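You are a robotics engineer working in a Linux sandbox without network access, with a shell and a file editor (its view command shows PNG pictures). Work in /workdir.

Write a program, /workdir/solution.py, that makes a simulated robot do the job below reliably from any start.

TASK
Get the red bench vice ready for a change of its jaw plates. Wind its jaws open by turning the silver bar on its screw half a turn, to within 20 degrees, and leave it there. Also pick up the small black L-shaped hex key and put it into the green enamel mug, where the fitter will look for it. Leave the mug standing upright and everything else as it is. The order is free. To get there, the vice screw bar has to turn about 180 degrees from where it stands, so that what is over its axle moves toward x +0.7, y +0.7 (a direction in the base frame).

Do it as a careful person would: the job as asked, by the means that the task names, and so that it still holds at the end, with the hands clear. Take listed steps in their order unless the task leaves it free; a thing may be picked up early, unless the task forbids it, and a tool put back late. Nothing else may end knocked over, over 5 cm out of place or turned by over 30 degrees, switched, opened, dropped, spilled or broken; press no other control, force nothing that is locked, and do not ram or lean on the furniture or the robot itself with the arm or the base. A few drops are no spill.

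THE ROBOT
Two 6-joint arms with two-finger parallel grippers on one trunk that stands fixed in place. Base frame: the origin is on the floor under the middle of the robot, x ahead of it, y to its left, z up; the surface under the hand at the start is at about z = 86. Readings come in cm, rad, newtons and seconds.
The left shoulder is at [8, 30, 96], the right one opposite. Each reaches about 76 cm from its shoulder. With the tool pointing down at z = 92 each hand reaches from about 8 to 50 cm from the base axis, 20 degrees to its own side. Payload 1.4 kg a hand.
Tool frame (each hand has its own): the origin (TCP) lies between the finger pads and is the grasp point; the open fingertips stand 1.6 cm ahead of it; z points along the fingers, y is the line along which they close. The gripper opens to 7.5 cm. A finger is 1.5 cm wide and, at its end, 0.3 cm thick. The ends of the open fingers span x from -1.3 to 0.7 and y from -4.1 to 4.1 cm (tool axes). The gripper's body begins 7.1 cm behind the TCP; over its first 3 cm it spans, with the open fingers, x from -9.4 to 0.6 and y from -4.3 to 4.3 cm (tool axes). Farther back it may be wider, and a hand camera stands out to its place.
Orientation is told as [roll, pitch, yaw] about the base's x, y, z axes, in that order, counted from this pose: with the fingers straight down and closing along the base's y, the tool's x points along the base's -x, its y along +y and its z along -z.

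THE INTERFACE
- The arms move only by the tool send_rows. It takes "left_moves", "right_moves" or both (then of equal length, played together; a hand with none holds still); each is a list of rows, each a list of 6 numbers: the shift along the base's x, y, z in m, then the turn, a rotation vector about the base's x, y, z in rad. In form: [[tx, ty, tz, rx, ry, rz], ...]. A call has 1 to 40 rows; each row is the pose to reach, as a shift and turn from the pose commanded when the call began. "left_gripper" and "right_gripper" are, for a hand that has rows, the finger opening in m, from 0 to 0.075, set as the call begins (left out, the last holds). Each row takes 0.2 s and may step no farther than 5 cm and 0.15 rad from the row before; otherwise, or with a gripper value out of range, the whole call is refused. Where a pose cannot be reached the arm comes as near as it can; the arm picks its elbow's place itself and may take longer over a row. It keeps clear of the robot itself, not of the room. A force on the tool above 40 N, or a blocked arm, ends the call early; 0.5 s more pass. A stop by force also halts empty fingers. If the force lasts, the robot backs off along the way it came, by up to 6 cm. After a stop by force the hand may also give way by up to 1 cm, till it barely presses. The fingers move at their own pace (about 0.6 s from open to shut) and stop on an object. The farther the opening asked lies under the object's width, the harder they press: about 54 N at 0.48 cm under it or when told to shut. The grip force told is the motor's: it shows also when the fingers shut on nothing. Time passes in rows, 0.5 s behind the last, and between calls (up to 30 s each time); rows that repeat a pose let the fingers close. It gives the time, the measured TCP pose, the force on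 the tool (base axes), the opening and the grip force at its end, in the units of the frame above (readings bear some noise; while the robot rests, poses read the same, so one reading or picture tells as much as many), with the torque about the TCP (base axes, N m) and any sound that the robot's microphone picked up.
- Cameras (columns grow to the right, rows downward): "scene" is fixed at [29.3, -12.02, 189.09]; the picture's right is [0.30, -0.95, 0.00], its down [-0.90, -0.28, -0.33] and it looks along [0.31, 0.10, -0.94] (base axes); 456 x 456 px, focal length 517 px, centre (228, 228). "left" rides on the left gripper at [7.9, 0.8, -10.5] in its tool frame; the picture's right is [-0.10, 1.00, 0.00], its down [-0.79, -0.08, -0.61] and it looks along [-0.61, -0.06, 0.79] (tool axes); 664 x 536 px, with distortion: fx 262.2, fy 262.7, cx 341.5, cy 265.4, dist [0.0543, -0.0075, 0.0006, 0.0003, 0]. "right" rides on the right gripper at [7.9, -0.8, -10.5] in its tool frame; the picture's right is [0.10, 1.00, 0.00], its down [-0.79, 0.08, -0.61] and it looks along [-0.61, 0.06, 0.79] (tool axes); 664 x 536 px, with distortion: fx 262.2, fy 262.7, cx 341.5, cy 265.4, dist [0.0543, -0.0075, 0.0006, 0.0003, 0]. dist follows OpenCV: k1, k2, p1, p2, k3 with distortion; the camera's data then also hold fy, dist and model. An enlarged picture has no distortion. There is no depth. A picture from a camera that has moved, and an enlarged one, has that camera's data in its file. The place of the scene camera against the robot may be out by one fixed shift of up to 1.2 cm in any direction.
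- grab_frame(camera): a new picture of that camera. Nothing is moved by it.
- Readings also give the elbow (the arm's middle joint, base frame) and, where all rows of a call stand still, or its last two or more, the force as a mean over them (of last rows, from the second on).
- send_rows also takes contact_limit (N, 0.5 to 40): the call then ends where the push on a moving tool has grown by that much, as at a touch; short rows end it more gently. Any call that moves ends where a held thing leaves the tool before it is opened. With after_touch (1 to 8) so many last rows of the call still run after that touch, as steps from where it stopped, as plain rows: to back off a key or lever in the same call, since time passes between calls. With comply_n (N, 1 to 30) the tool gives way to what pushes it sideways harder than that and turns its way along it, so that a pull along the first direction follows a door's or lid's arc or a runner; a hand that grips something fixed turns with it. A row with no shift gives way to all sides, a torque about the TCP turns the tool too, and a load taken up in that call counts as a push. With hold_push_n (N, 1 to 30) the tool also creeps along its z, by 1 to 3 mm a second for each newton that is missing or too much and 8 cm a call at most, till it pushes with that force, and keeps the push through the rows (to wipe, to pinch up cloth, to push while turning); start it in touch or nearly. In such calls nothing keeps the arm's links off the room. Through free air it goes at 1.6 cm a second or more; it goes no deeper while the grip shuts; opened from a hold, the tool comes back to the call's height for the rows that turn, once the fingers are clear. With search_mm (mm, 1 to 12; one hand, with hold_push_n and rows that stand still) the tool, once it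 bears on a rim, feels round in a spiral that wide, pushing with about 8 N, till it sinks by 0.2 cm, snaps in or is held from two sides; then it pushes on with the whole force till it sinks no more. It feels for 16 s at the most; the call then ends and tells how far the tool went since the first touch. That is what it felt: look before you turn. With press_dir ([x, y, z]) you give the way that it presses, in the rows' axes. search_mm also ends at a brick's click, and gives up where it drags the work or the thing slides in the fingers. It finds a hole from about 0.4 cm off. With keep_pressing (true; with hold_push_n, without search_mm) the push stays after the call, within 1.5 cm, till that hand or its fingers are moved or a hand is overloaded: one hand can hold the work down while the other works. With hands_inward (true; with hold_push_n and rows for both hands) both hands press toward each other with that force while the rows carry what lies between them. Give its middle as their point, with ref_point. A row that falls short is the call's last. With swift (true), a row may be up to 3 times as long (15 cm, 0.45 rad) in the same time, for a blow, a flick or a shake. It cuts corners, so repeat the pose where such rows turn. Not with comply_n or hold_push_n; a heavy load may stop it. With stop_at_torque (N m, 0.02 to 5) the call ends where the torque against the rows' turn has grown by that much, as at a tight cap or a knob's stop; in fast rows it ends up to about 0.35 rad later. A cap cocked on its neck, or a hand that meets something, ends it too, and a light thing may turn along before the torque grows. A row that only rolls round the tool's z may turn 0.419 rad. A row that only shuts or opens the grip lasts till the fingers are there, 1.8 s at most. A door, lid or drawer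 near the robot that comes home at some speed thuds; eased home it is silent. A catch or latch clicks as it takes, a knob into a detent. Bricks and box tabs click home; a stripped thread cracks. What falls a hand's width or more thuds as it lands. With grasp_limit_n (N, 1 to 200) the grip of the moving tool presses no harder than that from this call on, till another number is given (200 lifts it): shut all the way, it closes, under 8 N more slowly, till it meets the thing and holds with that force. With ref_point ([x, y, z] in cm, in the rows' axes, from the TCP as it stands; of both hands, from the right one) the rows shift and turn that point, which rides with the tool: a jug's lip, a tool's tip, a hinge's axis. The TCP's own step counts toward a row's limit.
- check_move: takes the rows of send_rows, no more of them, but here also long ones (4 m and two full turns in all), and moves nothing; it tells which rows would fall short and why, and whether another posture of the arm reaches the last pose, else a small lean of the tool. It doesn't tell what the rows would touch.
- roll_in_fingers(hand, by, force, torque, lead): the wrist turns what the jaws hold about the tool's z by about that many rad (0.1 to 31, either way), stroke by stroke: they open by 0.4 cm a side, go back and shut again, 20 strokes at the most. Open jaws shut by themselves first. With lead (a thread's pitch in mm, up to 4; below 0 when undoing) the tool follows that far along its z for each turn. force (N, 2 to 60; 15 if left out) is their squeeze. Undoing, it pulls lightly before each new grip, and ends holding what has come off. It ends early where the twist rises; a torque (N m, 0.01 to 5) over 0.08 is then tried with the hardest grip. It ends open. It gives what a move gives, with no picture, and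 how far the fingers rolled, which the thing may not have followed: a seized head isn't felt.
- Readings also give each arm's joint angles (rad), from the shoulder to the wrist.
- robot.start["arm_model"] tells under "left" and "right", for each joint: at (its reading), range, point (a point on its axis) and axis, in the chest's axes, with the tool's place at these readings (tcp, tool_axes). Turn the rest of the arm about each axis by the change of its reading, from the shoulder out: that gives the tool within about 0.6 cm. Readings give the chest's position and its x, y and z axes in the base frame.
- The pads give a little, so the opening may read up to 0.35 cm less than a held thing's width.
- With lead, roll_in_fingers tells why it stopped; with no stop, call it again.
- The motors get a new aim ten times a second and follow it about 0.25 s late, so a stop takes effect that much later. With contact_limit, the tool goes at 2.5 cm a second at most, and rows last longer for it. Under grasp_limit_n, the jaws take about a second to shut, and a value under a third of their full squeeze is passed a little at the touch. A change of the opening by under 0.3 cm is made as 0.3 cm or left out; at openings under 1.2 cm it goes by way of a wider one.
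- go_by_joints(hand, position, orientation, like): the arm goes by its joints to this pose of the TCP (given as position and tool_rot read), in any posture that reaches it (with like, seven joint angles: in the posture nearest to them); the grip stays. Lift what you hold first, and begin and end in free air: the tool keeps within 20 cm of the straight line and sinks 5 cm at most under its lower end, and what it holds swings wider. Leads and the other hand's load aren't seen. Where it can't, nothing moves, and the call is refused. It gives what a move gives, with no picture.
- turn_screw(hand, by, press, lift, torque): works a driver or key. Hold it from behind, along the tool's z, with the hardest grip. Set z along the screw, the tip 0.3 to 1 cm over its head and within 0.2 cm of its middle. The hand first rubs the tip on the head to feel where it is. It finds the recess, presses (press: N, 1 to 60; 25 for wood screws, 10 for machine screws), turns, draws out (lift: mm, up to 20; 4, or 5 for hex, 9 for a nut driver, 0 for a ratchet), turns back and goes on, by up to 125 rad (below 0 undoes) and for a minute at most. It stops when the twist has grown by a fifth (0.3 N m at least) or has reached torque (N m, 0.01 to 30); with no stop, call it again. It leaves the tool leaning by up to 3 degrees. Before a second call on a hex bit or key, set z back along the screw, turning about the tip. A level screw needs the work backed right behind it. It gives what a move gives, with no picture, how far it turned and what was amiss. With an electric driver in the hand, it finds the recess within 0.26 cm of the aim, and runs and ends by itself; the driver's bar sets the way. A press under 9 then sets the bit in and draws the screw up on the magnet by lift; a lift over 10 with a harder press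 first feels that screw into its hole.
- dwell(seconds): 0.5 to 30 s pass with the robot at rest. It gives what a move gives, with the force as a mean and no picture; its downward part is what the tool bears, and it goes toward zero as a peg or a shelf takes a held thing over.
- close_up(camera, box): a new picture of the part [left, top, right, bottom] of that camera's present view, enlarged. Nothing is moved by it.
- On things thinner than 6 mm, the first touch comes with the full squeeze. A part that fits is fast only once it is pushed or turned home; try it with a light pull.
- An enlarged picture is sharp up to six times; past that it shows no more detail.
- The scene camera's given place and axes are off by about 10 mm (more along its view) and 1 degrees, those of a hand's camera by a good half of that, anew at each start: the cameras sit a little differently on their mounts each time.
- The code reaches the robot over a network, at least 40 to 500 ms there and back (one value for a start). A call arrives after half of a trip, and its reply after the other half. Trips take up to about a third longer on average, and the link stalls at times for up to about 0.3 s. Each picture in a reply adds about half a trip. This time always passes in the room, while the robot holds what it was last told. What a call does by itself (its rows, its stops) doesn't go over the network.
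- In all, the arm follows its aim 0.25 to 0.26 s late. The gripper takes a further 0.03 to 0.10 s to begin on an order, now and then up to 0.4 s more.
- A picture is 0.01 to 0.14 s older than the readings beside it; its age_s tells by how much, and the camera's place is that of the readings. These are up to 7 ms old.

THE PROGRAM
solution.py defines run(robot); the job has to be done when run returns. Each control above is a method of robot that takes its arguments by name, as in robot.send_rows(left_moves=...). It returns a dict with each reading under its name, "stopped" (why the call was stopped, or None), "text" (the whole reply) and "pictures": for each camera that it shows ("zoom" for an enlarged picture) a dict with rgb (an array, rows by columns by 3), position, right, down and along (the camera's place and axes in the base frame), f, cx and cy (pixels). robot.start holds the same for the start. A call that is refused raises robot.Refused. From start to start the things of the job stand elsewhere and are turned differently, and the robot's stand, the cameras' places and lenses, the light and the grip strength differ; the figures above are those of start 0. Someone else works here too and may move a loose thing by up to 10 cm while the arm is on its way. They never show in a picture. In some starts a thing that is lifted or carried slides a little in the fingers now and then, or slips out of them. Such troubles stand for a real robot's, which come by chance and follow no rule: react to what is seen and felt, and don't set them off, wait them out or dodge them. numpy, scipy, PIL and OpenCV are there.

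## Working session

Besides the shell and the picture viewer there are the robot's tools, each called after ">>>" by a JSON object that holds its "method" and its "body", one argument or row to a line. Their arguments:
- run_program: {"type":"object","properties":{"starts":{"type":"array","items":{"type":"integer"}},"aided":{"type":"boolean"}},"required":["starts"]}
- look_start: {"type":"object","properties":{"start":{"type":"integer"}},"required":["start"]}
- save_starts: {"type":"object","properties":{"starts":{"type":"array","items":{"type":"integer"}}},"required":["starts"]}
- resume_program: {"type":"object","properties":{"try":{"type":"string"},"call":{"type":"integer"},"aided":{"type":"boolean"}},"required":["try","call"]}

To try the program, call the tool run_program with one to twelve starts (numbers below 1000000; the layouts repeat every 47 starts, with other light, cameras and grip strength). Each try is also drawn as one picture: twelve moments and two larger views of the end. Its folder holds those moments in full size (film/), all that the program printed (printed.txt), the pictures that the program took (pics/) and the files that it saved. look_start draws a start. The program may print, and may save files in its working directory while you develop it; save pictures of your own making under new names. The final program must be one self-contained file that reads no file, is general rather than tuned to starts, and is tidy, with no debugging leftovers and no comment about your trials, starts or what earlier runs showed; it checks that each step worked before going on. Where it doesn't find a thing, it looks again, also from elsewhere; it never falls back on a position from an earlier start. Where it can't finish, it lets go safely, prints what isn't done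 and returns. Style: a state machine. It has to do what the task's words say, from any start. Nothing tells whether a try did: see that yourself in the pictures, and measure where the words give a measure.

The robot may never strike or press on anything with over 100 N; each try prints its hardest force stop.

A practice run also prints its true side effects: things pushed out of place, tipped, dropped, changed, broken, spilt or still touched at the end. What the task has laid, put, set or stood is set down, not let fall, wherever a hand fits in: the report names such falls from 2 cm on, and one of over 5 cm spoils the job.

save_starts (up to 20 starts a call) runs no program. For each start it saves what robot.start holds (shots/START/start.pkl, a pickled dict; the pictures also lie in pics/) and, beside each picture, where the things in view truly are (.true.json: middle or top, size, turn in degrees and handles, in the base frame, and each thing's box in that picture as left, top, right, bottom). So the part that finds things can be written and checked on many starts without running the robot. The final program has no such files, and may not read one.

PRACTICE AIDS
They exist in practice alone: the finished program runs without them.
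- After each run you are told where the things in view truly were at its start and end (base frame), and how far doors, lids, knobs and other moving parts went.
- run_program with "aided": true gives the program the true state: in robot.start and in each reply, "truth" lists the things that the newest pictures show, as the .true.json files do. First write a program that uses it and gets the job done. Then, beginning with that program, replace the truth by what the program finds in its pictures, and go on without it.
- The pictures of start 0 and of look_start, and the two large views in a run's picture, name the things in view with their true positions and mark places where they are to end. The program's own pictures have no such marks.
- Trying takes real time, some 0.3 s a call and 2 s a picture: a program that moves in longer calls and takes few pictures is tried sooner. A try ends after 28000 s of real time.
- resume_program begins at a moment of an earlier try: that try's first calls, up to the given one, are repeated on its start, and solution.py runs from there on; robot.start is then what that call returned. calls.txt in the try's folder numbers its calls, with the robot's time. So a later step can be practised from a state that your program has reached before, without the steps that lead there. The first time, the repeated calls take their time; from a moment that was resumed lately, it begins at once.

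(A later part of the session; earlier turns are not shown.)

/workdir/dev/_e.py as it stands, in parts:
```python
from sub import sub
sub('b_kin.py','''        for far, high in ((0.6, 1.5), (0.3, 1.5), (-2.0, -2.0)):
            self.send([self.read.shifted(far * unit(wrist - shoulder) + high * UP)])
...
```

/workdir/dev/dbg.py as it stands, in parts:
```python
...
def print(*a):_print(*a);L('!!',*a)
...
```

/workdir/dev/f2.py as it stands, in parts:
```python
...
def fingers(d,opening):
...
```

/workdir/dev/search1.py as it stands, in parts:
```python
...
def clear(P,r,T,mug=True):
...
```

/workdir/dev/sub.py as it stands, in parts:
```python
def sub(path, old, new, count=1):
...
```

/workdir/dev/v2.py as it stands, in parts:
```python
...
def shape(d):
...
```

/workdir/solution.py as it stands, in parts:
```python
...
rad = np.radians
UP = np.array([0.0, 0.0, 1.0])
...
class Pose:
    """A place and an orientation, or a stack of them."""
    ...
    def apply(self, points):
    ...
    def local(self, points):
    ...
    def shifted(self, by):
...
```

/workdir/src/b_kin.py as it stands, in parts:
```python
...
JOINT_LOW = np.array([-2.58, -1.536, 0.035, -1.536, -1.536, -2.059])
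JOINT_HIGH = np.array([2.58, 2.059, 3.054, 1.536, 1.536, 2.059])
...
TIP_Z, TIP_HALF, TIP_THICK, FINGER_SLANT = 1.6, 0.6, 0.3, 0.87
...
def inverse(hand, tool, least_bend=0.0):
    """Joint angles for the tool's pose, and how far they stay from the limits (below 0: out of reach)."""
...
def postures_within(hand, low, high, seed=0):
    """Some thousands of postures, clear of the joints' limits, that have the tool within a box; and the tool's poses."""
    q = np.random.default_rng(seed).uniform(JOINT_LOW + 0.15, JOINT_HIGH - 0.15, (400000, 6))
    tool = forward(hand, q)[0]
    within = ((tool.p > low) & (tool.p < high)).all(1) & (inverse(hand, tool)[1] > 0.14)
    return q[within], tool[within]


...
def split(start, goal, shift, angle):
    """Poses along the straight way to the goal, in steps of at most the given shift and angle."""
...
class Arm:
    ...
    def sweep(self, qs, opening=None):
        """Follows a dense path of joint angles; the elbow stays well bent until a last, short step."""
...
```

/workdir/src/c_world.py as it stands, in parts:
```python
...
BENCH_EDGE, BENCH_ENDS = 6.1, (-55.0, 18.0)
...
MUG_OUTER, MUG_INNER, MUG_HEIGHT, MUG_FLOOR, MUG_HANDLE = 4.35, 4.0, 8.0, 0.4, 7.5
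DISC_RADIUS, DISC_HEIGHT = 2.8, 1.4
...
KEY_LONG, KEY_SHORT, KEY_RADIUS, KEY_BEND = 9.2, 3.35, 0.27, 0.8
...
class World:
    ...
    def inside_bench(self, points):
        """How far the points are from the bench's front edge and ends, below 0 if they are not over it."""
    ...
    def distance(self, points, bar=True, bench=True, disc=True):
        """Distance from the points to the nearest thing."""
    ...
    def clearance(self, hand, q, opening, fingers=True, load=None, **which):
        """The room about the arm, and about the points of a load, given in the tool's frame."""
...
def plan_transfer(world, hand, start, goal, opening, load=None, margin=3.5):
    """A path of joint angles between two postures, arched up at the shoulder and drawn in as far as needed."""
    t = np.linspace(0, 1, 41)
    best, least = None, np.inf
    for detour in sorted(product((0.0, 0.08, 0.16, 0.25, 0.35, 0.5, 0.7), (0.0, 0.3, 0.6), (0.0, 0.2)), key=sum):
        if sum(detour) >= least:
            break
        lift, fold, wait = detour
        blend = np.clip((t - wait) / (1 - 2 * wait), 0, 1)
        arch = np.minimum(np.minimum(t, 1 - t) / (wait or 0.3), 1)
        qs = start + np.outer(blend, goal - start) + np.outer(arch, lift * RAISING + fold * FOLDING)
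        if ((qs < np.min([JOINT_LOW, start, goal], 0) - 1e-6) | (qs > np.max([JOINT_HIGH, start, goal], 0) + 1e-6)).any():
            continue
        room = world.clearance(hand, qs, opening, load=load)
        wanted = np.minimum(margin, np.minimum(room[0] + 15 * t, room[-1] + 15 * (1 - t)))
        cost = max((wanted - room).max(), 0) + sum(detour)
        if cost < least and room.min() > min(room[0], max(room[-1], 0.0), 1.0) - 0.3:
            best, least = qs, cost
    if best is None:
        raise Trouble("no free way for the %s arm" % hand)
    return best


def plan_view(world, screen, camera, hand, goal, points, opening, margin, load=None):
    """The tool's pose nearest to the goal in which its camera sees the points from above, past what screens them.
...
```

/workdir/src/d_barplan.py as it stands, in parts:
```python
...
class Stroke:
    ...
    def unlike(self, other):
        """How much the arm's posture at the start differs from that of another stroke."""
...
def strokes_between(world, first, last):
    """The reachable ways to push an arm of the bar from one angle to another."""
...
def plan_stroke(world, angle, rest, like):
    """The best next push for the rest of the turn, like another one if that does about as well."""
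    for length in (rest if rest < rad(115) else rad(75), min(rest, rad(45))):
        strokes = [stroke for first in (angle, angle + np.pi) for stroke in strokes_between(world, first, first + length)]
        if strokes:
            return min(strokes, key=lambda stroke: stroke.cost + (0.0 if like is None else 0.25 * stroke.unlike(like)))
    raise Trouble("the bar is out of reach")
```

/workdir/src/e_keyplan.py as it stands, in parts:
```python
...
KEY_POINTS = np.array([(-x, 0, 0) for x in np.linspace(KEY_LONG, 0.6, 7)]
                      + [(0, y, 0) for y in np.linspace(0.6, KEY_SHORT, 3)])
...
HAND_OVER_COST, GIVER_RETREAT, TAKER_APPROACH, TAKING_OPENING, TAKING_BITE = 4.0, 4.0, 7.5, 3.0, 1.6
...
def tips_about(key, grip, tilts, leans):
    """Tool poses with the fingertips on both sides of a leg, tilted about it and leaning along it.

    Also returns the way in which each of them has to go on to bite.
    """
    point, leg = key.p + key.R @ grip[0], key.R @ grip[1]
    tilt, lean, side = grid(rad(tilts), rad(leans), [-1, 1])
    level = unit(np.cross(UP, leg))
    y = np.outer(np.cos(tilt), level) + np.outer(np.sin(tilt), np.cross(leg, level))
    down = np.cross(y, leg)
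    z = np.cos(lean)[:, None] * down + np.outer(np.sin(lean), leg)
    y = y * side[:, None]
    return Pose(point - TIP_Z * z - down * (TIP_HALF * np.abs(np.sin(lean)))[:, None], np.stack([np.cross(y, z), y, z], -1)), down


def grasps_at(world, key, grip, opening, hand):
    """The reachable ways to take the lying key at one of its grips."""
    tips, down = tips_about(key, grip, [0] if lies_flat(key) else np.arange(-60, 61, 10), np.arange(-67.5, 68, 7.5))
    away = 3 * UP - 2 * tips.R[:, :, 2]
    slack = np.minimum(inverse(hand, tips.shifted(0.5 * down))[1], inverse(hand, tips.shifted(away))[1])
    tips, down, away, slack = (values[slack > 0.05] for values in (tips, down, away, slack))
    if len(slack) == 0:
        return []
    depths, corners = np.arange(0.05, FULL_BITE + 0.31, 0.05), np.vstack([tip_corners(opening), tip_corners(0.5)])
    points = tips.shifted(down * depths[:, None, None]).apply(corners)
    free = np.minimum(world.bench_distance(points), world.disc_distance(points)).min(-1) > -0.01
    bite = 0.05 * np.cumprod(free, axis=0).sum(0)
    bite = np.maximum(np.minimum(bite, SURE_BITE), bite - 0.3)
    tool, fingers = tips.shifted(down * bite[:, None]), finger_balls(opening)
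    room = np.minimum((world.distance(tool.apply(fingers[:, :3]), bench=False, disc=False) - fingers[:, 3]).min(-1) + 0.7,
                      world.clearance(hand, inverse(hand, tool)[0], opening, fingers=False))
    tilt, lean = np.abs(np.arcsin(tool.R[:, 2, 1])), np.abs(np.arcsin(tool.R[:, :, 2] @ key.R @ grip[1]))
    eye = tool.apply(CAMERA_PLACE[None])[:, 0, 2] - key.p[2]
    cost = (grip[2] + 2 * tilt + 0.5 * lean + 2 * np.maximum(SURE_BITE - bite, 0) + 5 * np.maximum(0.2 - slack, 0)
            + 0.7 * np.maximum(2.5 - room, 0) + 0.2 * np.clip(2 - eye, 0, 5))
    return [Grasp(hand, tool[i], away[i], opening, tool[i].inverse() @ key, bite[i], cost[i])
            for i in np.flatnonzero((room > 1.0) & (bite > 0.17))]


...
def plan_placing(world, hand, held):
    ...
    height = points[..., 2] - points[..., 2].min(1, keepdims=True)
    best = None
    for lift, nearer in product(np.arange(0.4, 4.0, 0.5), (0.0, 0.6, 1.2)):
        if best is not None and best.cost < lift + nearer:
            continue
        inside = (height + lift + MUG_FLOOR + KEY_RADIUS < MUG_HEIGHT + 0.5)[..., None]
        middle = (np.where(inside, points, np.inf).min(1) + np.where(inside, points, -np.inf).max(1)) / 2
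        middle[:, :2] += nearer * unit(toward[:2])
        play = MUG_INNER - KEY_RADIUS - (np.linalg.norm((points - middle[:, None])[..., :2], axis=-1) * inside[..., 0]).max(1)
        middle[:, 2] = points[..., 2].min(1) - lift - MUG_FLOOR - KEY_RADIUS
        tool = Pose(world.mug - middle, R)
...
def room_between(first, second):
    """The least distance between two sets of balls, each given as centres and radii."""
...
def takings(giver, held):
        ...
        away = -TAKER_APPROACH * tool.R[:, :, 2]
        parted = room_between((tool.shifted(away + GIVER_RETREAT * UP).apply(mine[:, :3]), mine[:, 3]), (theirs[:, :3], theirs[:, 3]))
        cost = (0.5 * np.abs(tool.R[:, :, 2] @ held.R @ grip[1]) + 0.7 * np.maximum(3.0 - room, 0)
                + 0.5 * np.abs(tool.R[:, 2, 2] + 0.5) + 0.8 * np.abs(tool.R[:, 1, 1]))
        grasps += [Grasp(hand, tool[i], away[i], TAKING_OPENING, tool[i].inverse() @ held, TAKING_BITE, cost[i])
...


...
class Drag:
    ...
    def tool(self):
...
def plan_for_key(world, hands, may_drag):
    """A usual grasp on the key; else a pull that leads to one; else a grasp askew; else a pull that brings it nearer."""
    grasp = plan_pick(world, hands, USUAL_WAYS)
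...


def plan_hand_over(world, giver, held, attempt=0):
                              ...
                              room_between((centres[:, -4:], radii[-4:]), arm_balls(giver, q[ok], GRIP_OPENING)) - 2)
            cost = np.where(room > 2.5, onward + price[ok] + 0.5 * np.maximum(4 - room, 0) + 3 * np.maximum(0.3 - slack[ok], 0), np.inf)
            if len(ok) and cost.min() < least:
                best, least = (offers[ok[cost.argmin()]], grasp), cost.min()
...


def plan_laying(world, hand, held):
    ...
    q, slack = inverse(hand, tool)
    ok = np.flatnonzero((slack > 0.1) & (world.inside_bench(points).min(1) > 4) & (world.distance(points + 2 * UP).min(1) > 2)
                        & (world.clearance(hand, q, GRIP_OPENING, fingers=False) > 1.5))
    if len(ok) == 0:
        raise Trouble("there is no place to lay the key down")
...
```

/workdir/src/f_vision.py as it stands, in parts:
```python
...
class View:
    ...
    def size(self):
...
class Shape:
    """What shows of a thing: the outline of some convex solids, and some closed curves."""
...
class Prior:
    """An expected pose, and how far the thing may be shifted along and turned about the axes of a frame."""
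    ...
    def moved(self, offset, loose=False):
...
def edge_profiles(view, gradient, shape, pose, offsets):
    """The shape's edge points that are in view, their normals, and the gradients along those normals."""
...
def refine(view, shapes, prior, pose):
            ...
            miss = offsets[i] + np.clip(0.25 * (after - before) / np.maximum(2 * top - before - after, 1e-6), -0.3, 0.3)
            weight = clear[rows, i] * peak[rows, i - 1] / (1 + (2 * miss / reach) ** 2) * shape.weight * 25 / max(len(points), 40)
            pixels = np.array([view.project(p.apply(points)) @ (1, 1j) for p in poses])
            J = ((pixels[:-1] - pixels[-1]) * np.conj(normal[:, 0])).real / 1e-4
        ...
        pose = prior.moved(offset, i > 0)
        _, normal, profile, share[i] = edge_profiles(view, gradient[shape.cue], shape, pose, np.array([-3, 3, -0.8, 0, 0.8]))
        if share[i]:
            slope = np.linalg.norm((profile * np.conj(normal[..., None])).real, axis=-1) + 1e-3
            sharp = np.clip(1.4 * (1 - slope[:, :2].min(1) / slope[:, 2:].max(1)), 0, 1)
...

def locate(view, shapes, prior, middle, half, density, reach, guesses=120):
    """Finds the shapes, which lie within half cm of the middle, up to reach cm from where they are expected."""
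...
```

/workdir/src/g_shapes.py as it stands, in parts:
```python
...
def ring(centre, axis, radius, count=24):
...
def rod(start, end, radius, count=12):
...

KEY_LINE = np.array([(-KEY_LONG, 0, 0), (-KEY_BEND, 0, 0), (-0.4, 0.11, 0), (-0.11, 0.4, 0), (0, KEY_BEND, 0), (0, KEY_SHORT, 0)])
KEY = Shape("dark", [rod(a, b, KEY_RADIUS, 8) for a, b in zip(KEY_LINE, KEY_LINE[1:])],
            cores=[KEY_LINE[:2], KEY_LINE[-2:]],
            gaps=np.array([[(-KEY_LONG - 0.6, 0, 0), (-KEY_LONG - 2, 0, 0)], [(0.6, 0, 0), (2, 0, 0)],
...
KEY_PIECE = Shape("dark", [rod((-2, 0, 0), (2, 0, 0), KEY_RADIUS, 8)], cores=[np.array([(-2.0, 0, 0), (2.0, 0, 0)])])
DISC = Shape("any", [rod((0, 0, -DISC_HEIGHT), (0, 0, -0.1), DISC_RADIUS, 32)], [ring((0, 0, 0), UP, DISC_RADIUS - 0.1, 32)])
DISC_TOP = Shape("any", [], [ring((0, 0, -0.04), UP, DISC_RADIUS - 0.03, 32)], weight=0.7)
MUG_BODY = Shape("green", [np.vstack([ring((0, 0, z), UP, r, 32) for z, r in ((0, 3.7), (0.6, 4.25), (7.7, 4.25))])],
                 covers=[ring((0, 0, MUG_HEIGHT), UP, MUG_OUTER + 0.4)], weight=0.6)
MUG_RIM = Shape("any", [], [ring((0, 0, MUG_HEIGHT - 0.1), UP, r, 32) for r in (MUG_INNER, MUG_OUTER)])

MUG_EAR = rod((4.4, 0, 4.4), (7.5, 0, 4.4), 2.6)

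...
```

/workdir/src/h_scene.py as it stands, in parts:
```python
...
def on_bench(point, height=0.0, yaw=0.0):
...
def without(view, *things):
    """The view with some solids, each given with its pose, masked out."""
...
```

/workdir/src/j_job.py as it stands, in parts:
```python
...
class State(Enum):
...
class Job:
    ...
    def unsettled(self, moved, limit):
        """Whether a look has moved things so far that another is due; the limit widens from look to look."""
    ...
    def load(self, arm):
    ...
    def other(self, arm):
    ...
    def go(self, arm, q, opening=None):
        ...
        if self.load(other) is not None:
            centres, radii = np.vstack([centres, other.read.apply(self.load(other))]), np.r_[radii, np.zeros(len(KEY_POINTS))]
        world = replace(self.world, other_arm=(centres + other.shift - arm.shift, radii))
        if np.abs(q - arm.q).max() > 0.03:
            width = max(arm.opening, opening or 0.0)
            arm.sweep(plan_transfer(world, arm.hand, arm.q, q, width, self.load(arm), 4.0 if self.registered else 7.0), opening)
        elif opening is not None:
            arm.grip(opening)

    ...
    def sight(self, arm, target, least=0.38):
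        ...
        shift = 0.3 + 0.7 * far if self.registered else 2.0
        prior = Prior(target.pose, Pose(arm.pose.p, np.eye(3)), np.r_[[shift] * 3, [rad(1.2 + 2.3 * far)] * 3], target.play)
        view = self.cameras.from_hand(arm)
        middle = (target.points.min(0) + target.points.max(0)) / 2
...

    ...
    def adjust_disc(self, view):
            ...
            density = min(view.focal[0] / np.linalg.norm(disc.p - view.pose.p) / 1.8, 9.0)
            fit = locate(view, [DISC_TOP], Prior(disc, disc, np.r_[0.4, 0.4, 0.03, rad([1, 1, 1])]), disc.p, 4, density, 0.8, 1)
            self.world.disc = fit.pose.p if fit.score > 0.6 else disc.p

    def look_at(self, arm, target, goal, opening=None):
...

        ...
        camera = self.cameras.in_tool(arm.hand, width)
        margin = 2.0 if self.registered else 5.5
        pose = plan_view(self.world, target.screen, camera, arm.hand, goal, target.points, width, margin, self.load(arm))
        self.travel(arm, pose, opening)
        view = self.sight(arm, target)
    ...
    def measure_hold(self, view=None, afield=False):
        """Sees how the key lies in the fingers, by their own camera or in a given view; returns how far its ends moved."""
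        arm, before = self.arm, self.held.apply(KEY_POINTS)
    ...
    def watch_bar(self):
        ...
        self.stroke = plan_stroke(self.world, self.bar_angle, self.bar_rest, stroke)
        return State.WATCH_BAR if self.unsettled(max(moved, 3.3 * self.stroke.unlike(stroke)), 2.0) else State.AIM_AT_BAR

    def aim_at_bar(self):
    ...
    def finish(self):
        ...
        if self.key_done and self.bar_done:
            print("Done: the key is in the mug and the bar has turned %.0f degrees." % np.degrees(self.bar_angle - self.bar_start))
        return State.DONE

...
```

```bash
cd /workdir && cat src/h_scene.py src/i_cameras.py; cat dev/sub.py
```

```text
# ------------------------------------------------------------------ finding the things from above


def on_bench(point, height=0.0, yaw=0.0):
    return Pose(np.array([point[0], point[1], BENCH_Z + height]), turn(2, yaw))


def patches(view, mask, level, least):
    """The middles of the mask's patches that cover at least so many cm² on the level, the largest first."""
    _, _, stats, middles = cv2.connectedComponentsWithStats(mask.astype(np.uint8) * view.seen)
    areas = stats[1:, cv2.CC_STAT_AREA] * ((view.pose.p[2] - level) / view.focal[0]) ** 2
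    return [view.at_level(middles[i + 1], level) for i in np.argsort(-areas) if areas[i] >= least]


def without(view, *things):
    """The view with some solids, each given with its pose, masked out."""
    view = replace(view, seen=view.seen.copy())
    for solids, pose in things:
        for solid in solids:
            view.hide(pose.apply(solid))
    return view


def bench_top(view, world, mug=True):
    """The view without the vice, the mug and what lies in front of the bench."""
    front = np.array(list(product((BENCH_EDGE, -70), (-70, 70), (-BAR_HEIGHT,))))
    things = [([front] + [solid + 0.8 * np.sign(solid - solid.mean(0)) for solid in VICE.solids], world.vice)]
    if mug and world.mug is not None:
        things.append(([rod((0, 0, 0), (0, 0, MUG_HEIGHT), MUG_OUTER + 0.3, 24)], on_bench(world.mug)))
    return without(view, *things)


def best_of(fits, least=-np.inf):
    return max((fit for fit in fits if fit.score > least), key=lambda fit: fit.score, default=None)


def find_vice(view):
    red = cv2.morphologyEx((redness(view.rgb) > 0.5).astype(np.uint8), cv2.MORPH_CLOSE, np.ones((13, 13)))
    fits = []
    for middle in patches(view, red, BENCH_Z + BAR_HEIGHT, 60)[:3]:
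        poses = [on_bench(middle - 10 * turn(2, yaw)[:, 0], BAR_HEIGHT, yaw) for yaw in rad(np.arange(0, 360, 6))]
        fits += scan(view, [VICE, BAR, HUB], poses, 14, 3.5, 6, 4)
    return best_of(fits, 0.42)


def leaf_green(rgb):
    """The mug's green, which is yellower than that of the bench's frame."""
    return (greenness(rgb) > 0.5) & (rgb[..., 0] + 4 > rgb[..., 2])


def find_mug(view):
    fits = []
    for middle in patches(view, leaf_green(view.rgb), BENCH_Z + MUG_HEIGHT / 2, 0.6)[:4]:
        fits += scan(view, [MUG_BODY, MUG_RIM], [on_bench(middle)], 7, 4, 8, 3)
    return best_of([fit for fit in fits if fit.quality[1] > 0.55], 0.3)


def find_handle(view, mug):
    """The direction of the green that stands out from the mug's body, if there is any."""
    view = without(view, ([rod((0, 0, 0), (0, 0, MUG_HEIGHT), MUG_OUTER + 0.35, 24)], on_bench(mug)))
    spots = view.at_level(np.argwhere(leaf_green(view.rgb) & (view.seen > 0))[:, ::-1], BENCH_Z + 5) - mug
    spots = spots[np.linalg.norm(spots[:, :2], axis=1) < MUG_HANDLE + 1.5]
    if len(spots) * ((view.pose.p[2] - BENCH_Z) / view.focal[0]) ** 2 < 0.4:
        return None
    return np.arctan2(*np.median(spots, 0)[1::-1])


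def bench_colour(view, world):
    spots = world.vice.apply(np.stack(grid(np.arange(9, 45), np.arange(-45, 12), [-BAR_HEIGHT]), -1))
    pixels = view.project(spots)
    x, y = np.round(pixels[view.shows(pixels)]).astype(int).T
    return np.median(view.rgb[y, x], 0)


def find_disc(view, world):
    middle = world.vice.p + 20 * world.vice.R[:, 0]
    return best_of(scan(view, [DISC], [on_bench(middle, DISC_HEIGHT)], 4, 4, 42, 3), 0.5)


def find_clutter(view, world):
    """Boxes round the other things on the bench: light or red patches with bare bench about them."""
    if world.disc is not None:
        view = without(view, ([rod((0, 0, -DISC_HEIGHT), (0, 0, 0), DISC_RADIUS + 0.6)], on_bench(world.disc, DISC_HEIGHT)))
    if world.handle is not None:
        view = without(view, ([MUG_EAR], on_bench(world.mug, 0, world.handle)))
    bench = bench_colour(view, world)
    tint = np.log(cv2.blur(view.rgb, (3, 3)) + 12) - np.log(bench + 12)
    bare = (np.ptp(tint, axis=-1) < 0.13) & (tint.mean(-1) < 0.3)
    light = ((view.rgb.mean(-1) > 1.45 * bench.mean()) | (redness(view.rgb) > 0.3)).astype(np.uint8) * view.seen
    light = cv2.morphologyEx(cv2.morphologyEx(light, cv2.MORPH_OPEN, np.ones((2, 2))), cv2.MORPH_CLOSE, np.ones((9, 9)))
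    count, labels = cv2.connectedComponents(light)
    boxes = []
    for patch in (labels == i for i in range(1, count)):
        away = ndimage.distance_transform_edt(~patch)
        spots = view.at_level(np.argwhere(patch)[:, ::-1], BENCH_Z)
        middle, size, angle = cv2.minAreaRect(spots[:, :2].astype(np.float32))
        about = bare[(away > 4) & (away < 14) & (view.seen > 0)]
        depth = world.vice.local(on_bench(middle).p)[0] - BENCH_EDGE
        if 0.9 < min(size) and max(size) < 40 and depth > 3 and about.sum() > 0.85 * len(about):
            height = 1.8 if redness(view.rgb[patch]).mean() > 0.3 else 6.0      # cloth is red and low
            boxes.append((on_bench(middle, 0, rad(angle)), np.r_[np.maximum(np.array(size) / 2, 1.8), height]))
    return boxes


def at_rest(world, key):
    """The key as it comes to rest at its place: on the bench, on the disc, or on both."""
    face = 1.0 if key.R[2, 2] > 0 else -1.0
    outline = np.vstack([np.linspace(a, b, 2 + int(np.linalg.norm(b - a) / 0.3)) for a, b in zip(KEY_LINE, KEY_LINE[1:])])
    floor = np.full(len(outline), BENCH_Z + KEY_RADIUS)
    if world.disc is not None:
        floor += DISC_HEIGHT * (np.linalg.norm((key.apply(outline) - world.disc)[:, :2], axis=1) < DISC_RADIUS)
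    rows = np.c_[np.ones(len(outline)), outline[:, :2]]
    z, rise_x, rise_y = linprog(rows.mean(0), -rows, -floor, bounds=[(None, None), (-0.5, 0.5), (-0.5, 0.5)]).x
    pitch = -np.arcsin(rise_x)
    roll = np.arcsin(rise_y / np.cos(pitch))
    return Pose(np.r_[key.p[:2], z], turn(2, key.yaw) @ turn(1, pitch) @ turn(0, roll if face > 0 else np.pi - roll))


def find_key(view, world, middle, reach):
    """Looks for the key lying on the bench or the disc, within reach of the middle."""
    facet = round(0.3 * view.focal[0] / np.linalg.norm(middle - view.pose.p)) | 1
    brush = cv2.getStructuringElement(cv2.MORPH_ELLIPSE, (facet, facet))
    view = replace(view, rgb=cv2.morphologyEx(view.rgb, cv2.MORPH_OPEN, brush))     # dims a facet that shines
    if world.disc is not None:
        top = view.mask(ring(world.disc, UP, DISC_RADIUS - 0.25))
        body = view.mask(rod(world.disc, world.disc - DISC_HEIGHT * UP, DISC_RADIUS + 0.15, 24))
        view = replace(view, seen=view.seen & (top | ~body))
    yaw, roll = grid(rad(np.arange(0, 360, 5)), rad([0, -25, 180, 205]))
    poses = [Pose(on_bench(middle, KEY_RADIUS).p - R @ KEY_MIDDLE, R) for R in turn(2, yaw) @ turn(0, roll)]
    fits = scan(view, [KEY], poses, 6, 8, reach, 16)
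    for keep in (8, 4, 2):
        fits = [fit for fit in fits if world.vice.local(fit.pose.apply(KEY_POINTS[[3, -1]]))[:, 0].min() > BENCH_EDGE - 1]
        fits = sorted(fits, key=lambda fit: -fit.score)[:keep]
        poses = [standing(view, fit.pose, at_rest(world, fit.pose)) for fit in fits]
        fits = [best_of([scan(view, [KEY], [pose], 6, 12, shift, 1)[0] for shift in (0.0, 0.6)]) for pose in poses]
    return best_of(fits, 0.0)


def find_held_key(view, held, afield):
    """The key in the frame of the tool that holds it, if it shows; afield, it may have slid far or rolled over."""
    pinch, fits = pinch_of(held), []
    # Each guess: the roll about the gripped leg, the spread, the reach of the search, and the doubt about it.
    guesses = [(0, np.r_[0.4, 0.08, 0.2, rad([8, 5, 2])], 0.4, 0.0), (0, np.r_[0.6, 0.08, 0.3, rad([15, 18, 2])], 0.4, 0.06)]
    if afield:
        guesses += [(roll, np.r_[1.2, 0.08, 0.6, rad([20, 24, 2])], 2.6, 0.15) for roll in range(0, 360, 60)]
    for roll, spread, reach, doubt in guesses:
        start = pinch @ Pose(np.zeros(3), turn(0, rad(roll))) @ pinch.inverse() @ held
        fit = locate(view, [KEY], Prior(start, pinch, spread), start.apply(KEY_POINTS).mean(0), 8, 8, reach, 400)
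        if fit.quality[0] > 0.55 + doubt and fit.share[0] > 0.6:
            fits.append(replace(fit, score=fit.score - doubt))
    return best_of(fits, 0.0)


def key_in_mug(view, mug):
    """How clearly a straight dark rod shows through the mug's mouth, away from the dark edge of its floor."""
    mouth, wall, floor = (view.mask(ring(mug + z * UP, UP, MUG_INNER - inset))
                          for z, inset in ((MUG_HEIGHT, 0.2), (0.7, 0.1), (0.7, 0.7)))
    view = replace(view, seen=view.seen & mouth & (floor | ~wall))
    middle = view.at_level(view.project(mug + MUG_HEIGHT * UP), BENCH_Z + 4)
    poses = [Pose(middle, turn(2, yaw)) for yaw in rad(np.arange(0, 180, 6))]
    return scan(view, [KEY_PIECE], poses, 3, 10, 3.5)[0].score


def find_bar(view, vice, expected):
    """The bar's angle, within a quarter turn of the one expected."""
    middle = vice.p
    poses = [vice @ Pose(np.zeros(3), turn(0, -angle)) for angle in expected + rad(np.arange(-88, 90, 4))]
    starts = search(view.aimed(middle, 13, 6), [BAR, HUB], poses, 3, 4)
    fine = view.aimed(middle, 13, 10)
    spread = np.r_[0.3, 0.3, 0.3, rad([8, 1, 1])]
    fit = best_of([refine(fine, [BAR, HUB], Prior(start, start, spread), start) for start in starts], 0.25)
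    if fit is None:
        raise Trouble("the bar does not show")
    return -spin_of(vice.R.T @ fit.pose.R @ turn(0, expected))[0] + expected


# ------------------------------------------------------------------ the cameras


@dataclass
class Target:
    """Something by which a hand finds its place: its shapes in the frame of its pose, and points that span it."""
    name: str
    shapes: list
    pose: Pose
    points: np.ndarray
    screen: World = None        # what may stand in the line of sight
    least_rise: float = -1.0    # how steeply, at the least, the camera has to look down on it
    least_share: float = 0.75   # how much of it, at the least, has to be in view
    play: float = 1e-3          # how far its later shapes may lie off their place by the first


def key_target(world):
    shapes, points = [KEY], world.key.apply(KEY_POINTS)
    if world.disc is not None and np.linalg.norm(points - world.disc, axis=1).min() < 8:
        shapes.append(DISC_TOP.placed(world.key.inverse() @ Pose(world.disc, np.eye(3))))
        points = np.vstack([points, ring(world.disc, UP, DISC_RADIUS, 6)])
    return Target("key", shapes, world.key, points, replace(world, clutter=[], other_arm=None), 0.12, play=0.3)


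def giver_target(giver, held):
    fingers = replace(finger_shape(giver.opening), covers=[GRIPPER_BODY])
    points = np.vstack([held.apply(KEY_POINTS), [(0, 0, -4), (-5, 0, -4)]])
    return Target("other hand", [fingers, KEY.placed(held)], giver.pose, giver.pose.apply(points))


def mug_target(world):
    points = np.vstack([ring(world.mug + z * UP, UP, MUG_OUTER + 0.5, count) for z, count in ((MUG_HEIGHT, 12), (2, 4))])
    return Target("mug", [MUG_RIM, MUG_BODY], Pose(world.mug, np.eye(3)), points)


def vice_target(world):
    points = np.vstack([ring((0, 0, 0), (1, 0, 0), 6.0, 10), [(0, 0, 0), (5, -7, 7), (5, 7, 7), (7, -8, -4), (7, 8, -4)]])
    return Target("vice", [VICE, HUB], world.vice, world.vice.apply(points))


def bar_target(world, angle):
    bar = BAR.placed(Pose(np.zeros(3), turn(0, -angle)))
    return replace(vice_target(world), name="vice with its bar", shapes=[VICE, HUB, bar], least_share=0.55)


def without_gripper(view, opening):
    """A view in a tool's frame, with that tool masked out."""
    return without(view, (finger_shape(opening, 0.12).solids + [GRIPPER_BODY], ORIGIN))


class Cameras:
    """Pictures as views, with the robot masked out and the cameras' places corrected."""

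    def __init__(self, robot, arms):
        self.robot, self.arms = robot, arms
        self.scene = View.of(robot.start["pictures"]["scene"])
        self.scene_shift = np.zeros(3)
        self.mounts = {}
        for hand, arm in arms.items():
            view = View.of(robot.start["pictures"][hand])
            self.mounts[hand] = replace(view, pose=arm.read.inverse() @ view.pose)

    def from_above(self, point=None, half=None):
        """The scene camera's whole picture, or an enlarged one of what lies within half cm of the point."""
        if point is None:
            view = View.of(self.robot.grab_frame(camera="scene")["pictures"]["scene"])
        else:
            point, size = point - self.scene_shift, self.scene.size
            half = int(np.clip(half * self.scene.focal[0] / self.scene.pose.local(point)[2], size.min() / 12, size.min() / 2))
            middle = np.clip(self.scene.project(point), half, size - half).astype(int)
            box = [*(middle - half).tolist(), *(middle + half).tolist()]
            view = View.of(self.robot.close_up(camera="scene", box=box)["pictures"]["zoom"])
        view.pose = view.pose.shifted(self.scene_shift)
        for arm in self.arms.values():
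            for centre, radius in zip(*arm_balls(arm.hand, arm.q, arm.opening)):
                view.hide(ring(centre, centre - view.pose.p, radius + 1.5, 10))
        return view

    def in_tool(self, hand, opening):
        """A hand's camera in the tool's frame, with the gripper masked out."""
        return without_gripper(self.mounts[hand], opening)

    def picture(self, arm):
        arm.note(self.robot.dwell(seconds=0.5))
        return np.asarray(self.robot.grab_frame(camera=arm.hand)["pictures"][arm.hand]["rgb"], np.float32)

    def from_hand(self, arm):
        rgb, view = self.picture(arm), self.in_tool(arm.hand, arm.opening)
        return replace(view, rgb=rgb, pose=arm.pose @ view.pose)

    def shows(self, arm, points):
        """The share of the points that the hand's camera has in view."""
        view = self.in_tool(arm.hand, arm.opening)
        return view.shows(view.project(arm.pose.local(points))).mean()

    def calibrate(self, arm):
        """Finds where the camera sits from the open fingers in its picture; False if they show poorly."""
        view = without(replace(self.mounts[arm.hand], rgb=self.picture(arm)), ([GRIPPER_BODY], ORIGIN))
        prior = Prior(ORIGIN, view.pose, np.r_[0.35, 0.35, 0.8, rad([0.5, 0.5, 0.5])])
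        fit = locate(view, [finger_shape(arm.opening)], prior, -UP, 7.5, 11, 1.5, 30)
        if fit.quality[0] > 0.65:
            self.mounts[arm.hand].pose = fit.pose.inverse() @ view.pose
        return fit.quality[0] > 0.65


def sub(path, old, new, count=1):
    path='/workdir/src/'+path
    s=open(path).read()
    assert s.count(old)>=1,(path,old)
    open(path,'w').write(s.replace(old,new,count))
```

```bash
cd /workdir && cp -r src /tmp/src_before_wrap && cp solution.py /tmp/sol_before.py && cd dev && python3 - <<'EOF'
from sub import sub
sub('b_kin.py','"""Some thousands of postures, clear of the joints\' limits, that have the tool within a box; and the tool\'s poses."""',
 '"""Some thousands of postures, clear of the joints\' limits, with the tool within a box; and the tool\'s poses."""')
sub('c_world.py','''        if ((qs < np.min([JOINT_LOW, start, goal], 0) - 1e-6) | (qs > np.max([JOINT_HIGH, start, goal], 0) + 1e-6)).any():
''','''        if ((qs < np.min([JOINT_LOW, start, goal], 0) - 1e-6)
                | (qs > np.max([JOINT_HIGH, start, goal], 0) + 1e-6)).any():
''')
sub('d_barplan.py','''        strokes = [stroke for first in (angle, angle + np.pi) for stroke in strokes_between(world, first, first + length)]
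''','''        strokes = [stroke for first in (angle, angle + np.pi)
                   for stroke in strokes_between(world, first, first + length)]
''')
sub('e_keyplan.py','''    return Pose(point - TIP_Z * z - down * (TIP_HALF * np.abs(np.sin(lean)))[:, None], np.stack([np.cross(y, z), y, z], -1)), down
''','''    return Pose(point - TIP_Z * z - down * (TIP_HALF * np.abs(np.sin(lean)))[:, None],
                np.stack([np.cross(y, z), y, z], -1)), down
''')
sub('e_keyplan.py','''    room = np.minimum((world.distance(tool.apply(fingers[:, :3]), bench=False, disc=False) - fingers[:, 3]).min(-1) + 0.7,
                      world.clearance(hand, inverse(hand, tool)[0], opening, fingers=False))
''','''    room = np.minimum(
        (world.distance(tool.apply(fingers[:, :3]), bench=False, disc=False) - fingers[:, 3]).min(-1) + 0.7,
        world.clearance(hand, inverse(hand, tool)[0], opening, fingers=False))
''')
sub('e_keyplan.py','''        play = MUG_INNER - KEY_RADIUS - (np.linalg.norm((points - middle[:, None])[..., :2], axis=-1) * inside[..., 0]).max(1)
''','''        play = (MUG_INNER - KEY_RADIUS
                - (np.linalg.norm((points - middle[:, None])[..., :2], axis=-1) * inside[..., 0]).max(1))
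''')
sub('e_keyplan.py','''        parted = room_between((tool.shifted(away + GIVER_RETREAT * UP).apply(mine[:, :3]), mine[:, 3]), (theirs[:, :3], theirs[:, 3]))
''','''        parted = room_between((tool.shifted(away + GIVER_RETREAT * UP).apply(mine[:, :3]), mine[:, 3]),
                              (theirs[:, :3], theirs[:, 3]))
''')
sub('e_keyplan.py','"""A usual grasp on the key; else a pull that leads to one; else a grasp askew; else a pull that brings it nearer."""',
 '"""A usual grasp; else a pull that leads to one; else a grasp askew; else a pull that brings the key nearer."""')
sub('e_keyplan.py','''            cost = np.where(room > 2.5, onward + price[ok] + 0.5 * np.maximum(4 - room, 0) + 3 * np.maximum(0.3 - slack[ok], 0), np.inf)
''','''            cost = onward + price[ok] + 0.5 * np.maximum(4 - room, 0) + 3 * np.maximum(0.3 - slack[ok], 0)
            cost = np.where(room > 2.5, cost, np.inf)
''')
sub('e_keyplan.py','''    ok = np.flatnonzero((slack > 0.1) & (world.inside_bench(points).min(1) > 4) & (world.distance(points + 2 * UP).min(1) > 2)
''','''    ok = np.flatnonzero((slack > 0.1) & (world.inside_bench(points).min(1) > 4)
                        & (world.distance(points + 2 * UP).min(1) > 2)
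''')
sub('f_vision.py','''            weight = clear[rows, i] * peak[rows, i - 1] / (1 + (2 * miss / reach) ** 2) * shape.weight * 25 / max(len(points), 40)
''','''            weight = (clear[rows, i] * peak[rows, i - 1] / (1 + (2 * miss / reach) ** 2)
                      * shape.weight * 25 / max(len(points), 40))
''')
sub('f_vision.py','''        _, normal, profile, share[i] = edge_profiles(view, gradient[shape.cue], shape, pose, np.array([-3, 3, -0.8, 0, 0.8]))
''','''        _, normal, profile, share[i] = edge_profiles(view, gradient[shape.cue], shape, pose,
                                                     np.array([-3, 3, -0.8, 0, 0.8]))
''')
sub('g_shapes.py','''KEY_LINE = np.array([(-KEY_LONG, 0, 0), (-KEY_BEND, 0, 0), (-0.4, 0.11, 0), (-0.11, 0.4, 0), (0, KEY_BEND, 0), (0, KEY_SHORT, 0)])
''','''KEY_LINE = np.array([(-KEY_LONG, 0, 0), (-KEY_BEND, 0, 0), (-0.4, 0.11, 0),
                     (-0.11, 0.4, 0), (0, KEY_BEND, 0), (0, KEY_SHORT, 0)])
''')
sub('g_shapes.py','''DISC = Shape("any", [rod((0, 0, -DISC_HEIGHT), (0, 0, -0.1), DISC_RADIUS, 32)], [ring((0, 0, 0), UP, DISC_RADIUS - 0.1, 32)])
''','''DISC = Shape("any", [rod((0, 0, -DISC_HEIGHT), (0, 0, -0.1), DISC_RADIUS, 32)],
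             [ring((0, 0, 0), UP, DISC_RADIUS - 0.1, 32)])
''')
sub('g_shapes.py','''for r in (MUG_INNER, MUG_OUTER)])

MUG_EAR''','''for r in (MUG_INNER, MUG_OUTER)])
MUG_EAR''')
sub('h_scene.py','''        view = without(view, ([rod((0, 0, -DISC_HEIGHT), (0, 0, 0), DISC_RADIUS + 0.6)], on_bench(world.disc, DISC_HEIGHT)))
''','''        disc = rod((0, 0, -DISC_HEIGHT), (0, 0, 0), DISC_RADIUS + 0.6)
        view = without(view, ([disc], on_bench(world.disc, DISC_HEIGHT)))
''')
sub('h_scene.py','''    outline = np.vstack([np.linspace(a, b, 2 + int(np.linalg.norm(b - a) / 0.3)) for a, b in zip(KEY_LINE, KEY_LINE[1:])])
''','''    outline = np.vstack([np.linspace(a, b, 2 + int(np.linalg.norm(b - a) / 0.3))
                         for a, b in zip(KEY_LINE, KEY_LINE[1:])])
''')
sub('h_scene.py','''        fits = [fit for fit in fits if world.vice.local(fit.pose.apply(KEY_POINTS[[3, -1]]))[:, 0].min() > BENCH_EDGE - 1]
''','''        fits = [fit for fit in fits
                if world.vice.local(fit.pose.apply(KEY_POINTS[[3, -1]]))[:, 0].min() > BENCH_EDGE - 1]
''')
sub('h_scene.py','''    guesses = [(0, np.r_[0.4, 0.08, 0.2, rad([8, 5, 2])], 0.4, 0.0), (0, np.r_[0.6, 0.08, 0.3, rad([15, 18, 2])], 0.4, 0.06)]
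''','''    guesses = [(0, np.r_[0.4, 0.08, 0.2, rad([8, 5, 2])], 0.4, 0.0),
               (0, np.r_[0.6, 0.08, 0.3, rad([15, 18, 2])], 0.4, 0.06)]
''')
sub('i_cameras.py','''    points = np.vstack([ring(world.mug + z * UP, UP, MUG_OUTER + 0.5, count) for z, count in ((MUG_HEIGHT, 12), (2, 4))])
''','''    points = np.vstack([ring(world.mug + z * UP, UP, MUG_OUTER + 0.5, count)
                        for z, count in ((MUG_HEIGHT, 12), (2, 4))])
''')
sub('i_cameras.py','''    points = np.vstack([ring((0, 0, 0), (1, 0, 0), 6.0, 10), [(0, 0, 0), (5, -7, 7), (5, 7, 7), (7, -8, -4), (7, 8, -4)]])
''','''    points = np.vstack([ring((0, 0, 0), (1, 0, 0), 6.0, 10),
                        [(0, 0, 0), (5, -7, 7), (5, 7, 7), (7, -8, -4), (7, 8, -4)]])
''')
sub('i_cameras.py','''            half = int(np.clip(half * self.scene.focal[0] / self.scene.pose.local(point)[2], size.min() / 12, size.min() / 2))
''','''            half = half * self.scene.focal[0] / self.scene.pose.local(point)[2]
            half = int(np.clip(half, size.min() / 12, size.min() / 2))
''')
sub('j_job.py','''            centres, radii = np.vstack([centres, other.read.apply(self.load(other))]), np.r_[radii, np.zeros(len(KEY_POINTS))]
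''','''            centres = np.vstack([centres, other.read.apply(self.load(other))])
            radii = np.r_[radii, np.zeros(len(KEY_POINTS))]
''')
sub('j_job.py','''            width = max(arm.opening, opening or 0.0)
            arm.sweep(plan_transfer(world, arm.hand, arm.q, q, width, self.load(arm), 4.0 if self.registered else 7.0), opening)
''','''            width, margin = max(arm.opening, opening or 0.0), 4.0 if self.registered else 7.0
            arm.sweep(plan_transfer(world, arm.hand, arm.q, q, width, self.load(arm), margin), opening)
''')
sub('j_job.py','''        prior = Prior(target.pose, Pose(arm.pose.p, np.eye(3)), np.r_[[shift] * 3, [rad(1.2 + 2.3 * far)] * 3], target.play)
''','''        spread = np.r_[[shift] * 3, [rad(1.2 + 2.3 * far)] * 3]
        prior = Prior(target.pose, Pose(arm.pose.p, np.eye(3)), spread, target.play)
''')
sub('j_job.py','''            fit = locate(view, [DISC_TOP], Prior(disc, disc, np.r_[0.4, 0.4, 0.03, rad([1, 1, 1])]), disc.p, 4, density, 0.8, 1)
''','''            prior = Prior(disc, disc, np.r_[0.4, 0.4, 0.03, rad([1, 1, 1])])
            fit = locate(view, [DISC_TOP], prior, disc.p, 4, density, 0.8, 1)
''')
sub('j_job.py','''        margin = 2.0 if self.registered else 5.5
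        pose = plan_view(self.world, target.screen, camera, arm.hand, goal, target.points, width, margin, self.load(arm))
''','''        margin, load = 2.0 if self.registered else 5.5, self.load(arm)
        pose = plan_view(self.world, target.screen, camera, arm.hand, goal, target.points, width, margin, load)
''')
sub('j_job.py','"""Sees how the key lies in the fingers, by their own camera or in a given view; returns how far its ends moved."""',
 '"""Sees how the key lies in the fingers, by their camera or in a given view; returns how far it moved."""')
sub('j_job.py','''        return State.WATCH_BAR if self.unsettled(max(moved, 3.3 * self.stroke.unlike(stroke)), 2.0) else State.AIM_AT_BAR
''','''        moved = max(moved, 3.3 * self.stroke.unlike(stroke))
        return State.WATCH_BAR if self.unsettled(moved, 2.0) else State.AIM_AT_BAR
''')
sub('j_job.py','''            print("Done: the key is in the mug and the bar has turned %.0f degrees." % np.degrees(self.bar_angle - self.bar_start))
''','''            turned = np.degrees(self.bar_angle - self.bar_start)
            print("Done: the key is in the mug and the bar has turned %.0f degrees." % turned)
''')
EOF
cd /workdir && dev/mk.sh final && python3 - <<'EOF'
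import ast,difflib
a=ast.unparse(ast.parse(open('/tmp/sol_before.py').read())).split('\n')
b=ast.unparse(ast.parse(open('/workdir/solution.py').read())).split('\n')
for l in difflib.unified_diff(a,b,lineterm='',n=0):
    if not l.startswith('@@'): print(l[:200])
EOF
grep -n -i -E "open\(|pickle|imwrite|truth|start [0-9]|trial|debug|practice" solution.py
```

```text
2127 solution.py
long lines 0
--- 
+++ 
-    """Some thousands of postures, clear of the joints' limits, that have the tool within a box; and the tool's poses."""
+    """Some thousands of postures, clear of the joints' limits, with the tool within a box; and the tool's poses."""
-    """A usual grasp on the key; else a pull that leads to one; else a grasp askew; else a pull that brings it nearer."""
+    """A usual grasp; else a pull that leads to one; else a grasp askew; else a pull that brings the key nearer."""
-            cost = np.where(room > 2.5, onward + price[ok] + 0.5 * np.maximum(4 - room, 0) + 3 * np.maximum(0.3 - slack[ok], 0), np.inf)
+            cost = onward + price[ok] + 0.5 * np.maximum(4 - room, 0) + 3 * np.maximum(0.3 - slack[ok], 0)
+            cost = np.where(room > 2.5, cost, np.inf)
-        view = without(view, ([rod((0, 0, -DISC_HEIGHT), (0, 0, 0), DISC_RADIUS + 0.6)], on_bench(world.disc, DISC_HEIGHT)))
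+        disc = rod((0, 0, -DISC_HEIGHT), (0, 0, 0), DISC_RADIUS + 0.6)
+        view = without(view, ([disc], on_bench(world.disc, DISC_HEIGHT)))
-            half = int(np.clip(half * self.scene.focal[0] / self.scene.pose.local(point)[2], size.min() / 12, size.min() / 2))
+            half = half * self.scene.focal[0] / self.scene.pose.local(point)[2]
+            half = int(np.clip(half, size.min() / 12, size.min() / 2))
-            centres, radii = (np.vstack([centres, other.read.apply(self.load(other))]), np.r_[radii, np.zeros(len(KEY_POINTS))])
+            centres = np.vstack([centres, other.read.apply(self.load(other))])
+            radii = np.r_[radii, np.zeros(len(KEY_POINTS))]
-            width = max(arm.opening, opening or 0.0)
-            arm.sweep(plan_transfer(world, arm.hand, arm.q, q, width, self.load(arm), 4.0 if self.registered else 7.0), opening)
+            width, margin = (max(arm.opening, opening or 0.0), 4.0 if self.registered else 7.0)
+            arm.sweep(plan_transfer(world, arm.hand, arm.q, q, width, self.load(arm), margin), opening)
-        prior = Prior(target.pose, Pose(arm.pose.p, np.eye(3)), np.r_[[shift] * 3, [rad(1.2 + 2.3 * far)] * 3], target.play)
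+        spread = np.r_[[shift] * 3, [rad(1.2 + 2.3 * far)] * 3]
+        prior = Prior(target.pose, Pose(arm.pose.p, np.eye(3)), spread, target.play)
-            fit = locate(view, [DISC_TOP], Prior(disc, disc, np.r_[0.4, 0.4, 0.03, rad([1, 1, 1])]), disc.p, 4, density, 0.8, 1)
+            prior = Prior(disc, disc, np.r_[0.4, 0.4, 0.03, rad([1, 1, 1])])
+            fit = locate(view, [DISC_TOP], prior, disc.p, 4, density, 0.8, 1)
-        margin = 2.0 if self.registered else 5.5
-        pose = plan_view(self.world, target.screen, camera, arm.hand, goal, target.points, width, margin, self.load(arm))
+        margin, load = (2.0 if self.registered else 5.5, self.load(arm))
+        pose = plan_view(self.world, target.screen, camera, arm.hand, goal, target.points, width, margin, load)
-        """Sees how the key lies in the fingers, by their own camera or in a given view; returns how far its ends moved."""
+        """Sees how the key lies in the fingers, by their camera or in a given view; returns how far it moved."""
-        return State.WATCH_BAR if self.unsettled(max(moved, 3.3 * self.stroke.unlike(stroke)), 2.0) else State.AIM_AT_BAR
+        moved = max(moved, 3.3 * self.stroke.unlike(stroke))
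+        return State.WATCH_BAR if self.unsettled(moved, 2.0) else State.AIM_AT_BAR
-            print('Done: the key is in the mug and the bar has turned %.0f degrees.' % np.degrees(self.bar_angle - self.bar_start))
+            turned = np.degrees(self.bar_angle - self.bar_start)
+            print('Done: the key is in the mug and the bar has turned %.0f degrees.' % turned)
1687:    def key_open(self):
```

>>> {"method": "run_program", "body": {
  "starts": [187]
}}

```text
start 187: the program ran to its end; ended at 240 s after 114 calls; force stops 0; side effects: none; picture: runs/053_start187/film.png
truly, at the start (base frame, cm): vice screw bar middle [68.6, 9.2, 90.6], turned to 0.0 degrees (shut 0.0, open 200.0); hex key middle [68.3, -15.2, 87.0], turned -51.0 degrees; mug top [82.0, -30.8, 86.4], turned -68.0 degrees; shop rag middle [61.9, -36.4, 86.3], its own corners [[52.0, -38.5, 86.1], [52.5, -38.9, 86.3], [52.6, -38.6, 86.4], [52.6, -38.0, 86.6]], 27% lying open; swarf-coated parallel middle [27.2, -52.7, 87.2], turned -139.0 degrees; swarf-coated parallel middle [32.2, -57.6, 87.2], turned -131.0 degrees; hardness sample middle [68.2, -15.2, 86.7], turned -45.0 degrees; drills drawer middle [72.0, -22.5, 73.1], slid to 0.0 (shut 0.0, open 41.6); enamel mug middle [82.6, -32.2, 90.0], turned -68.0 degrees; vice jaw middle [73.9, 3.9, 93.0], slid to 0.0 (shut 0.0, open 8.0); clamps drawer middle [26.0, -68.4, 73.1], slid to 0.0 (shut 0.0, open 41.6)
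truly, at the end (base frame, cm): vice screw bar middle [68.4, 9.4, 90.6], turned to 178.3 degrees (shut 0.0, open 200.0); hex key middle [81.0, -30.9, 90.2], turned 67.0 degrees; mug top [82.0, -30.8, 86.4], turned -68.0 degrees; swarf-coated parallel middle [27.2, -52.7, 87.2], turned -139.0 degrees; swarf-coated parallel middle [32.2, -57.6, 87.2], turned -131.0 degrees; shop rag middle [61.9, -36.4, 86.3], its own corners [[52.0, -38.5, 86.1], [52.5, -38.9, 86.3], [52.6, -38.6, 86.4], [52.6, -38.0, 86.6]], 27% lying open
truly, parts that move: vice screw bar turns from 0 (shut) to 200 (open) degrees: 0 at the start, 0 to 178.3 on the way, 178.3 at the end; drills drawer slides from 0 (shut) to 416 (open) mm: 0 at the start, 0 to 0 on the way, 0 at the end; vice jaw slides from 0 (shut) to 80 (open) mm: 0 at the start, 0 to 3 on the way, 3 at the end; clamps drawer slides from 0 (shut) to 416 (open) mm: 0 at the start, 0 to 0 on the way, 0 at the end
Done: the key is in the mug and the bar has turned 179 degrees.
```

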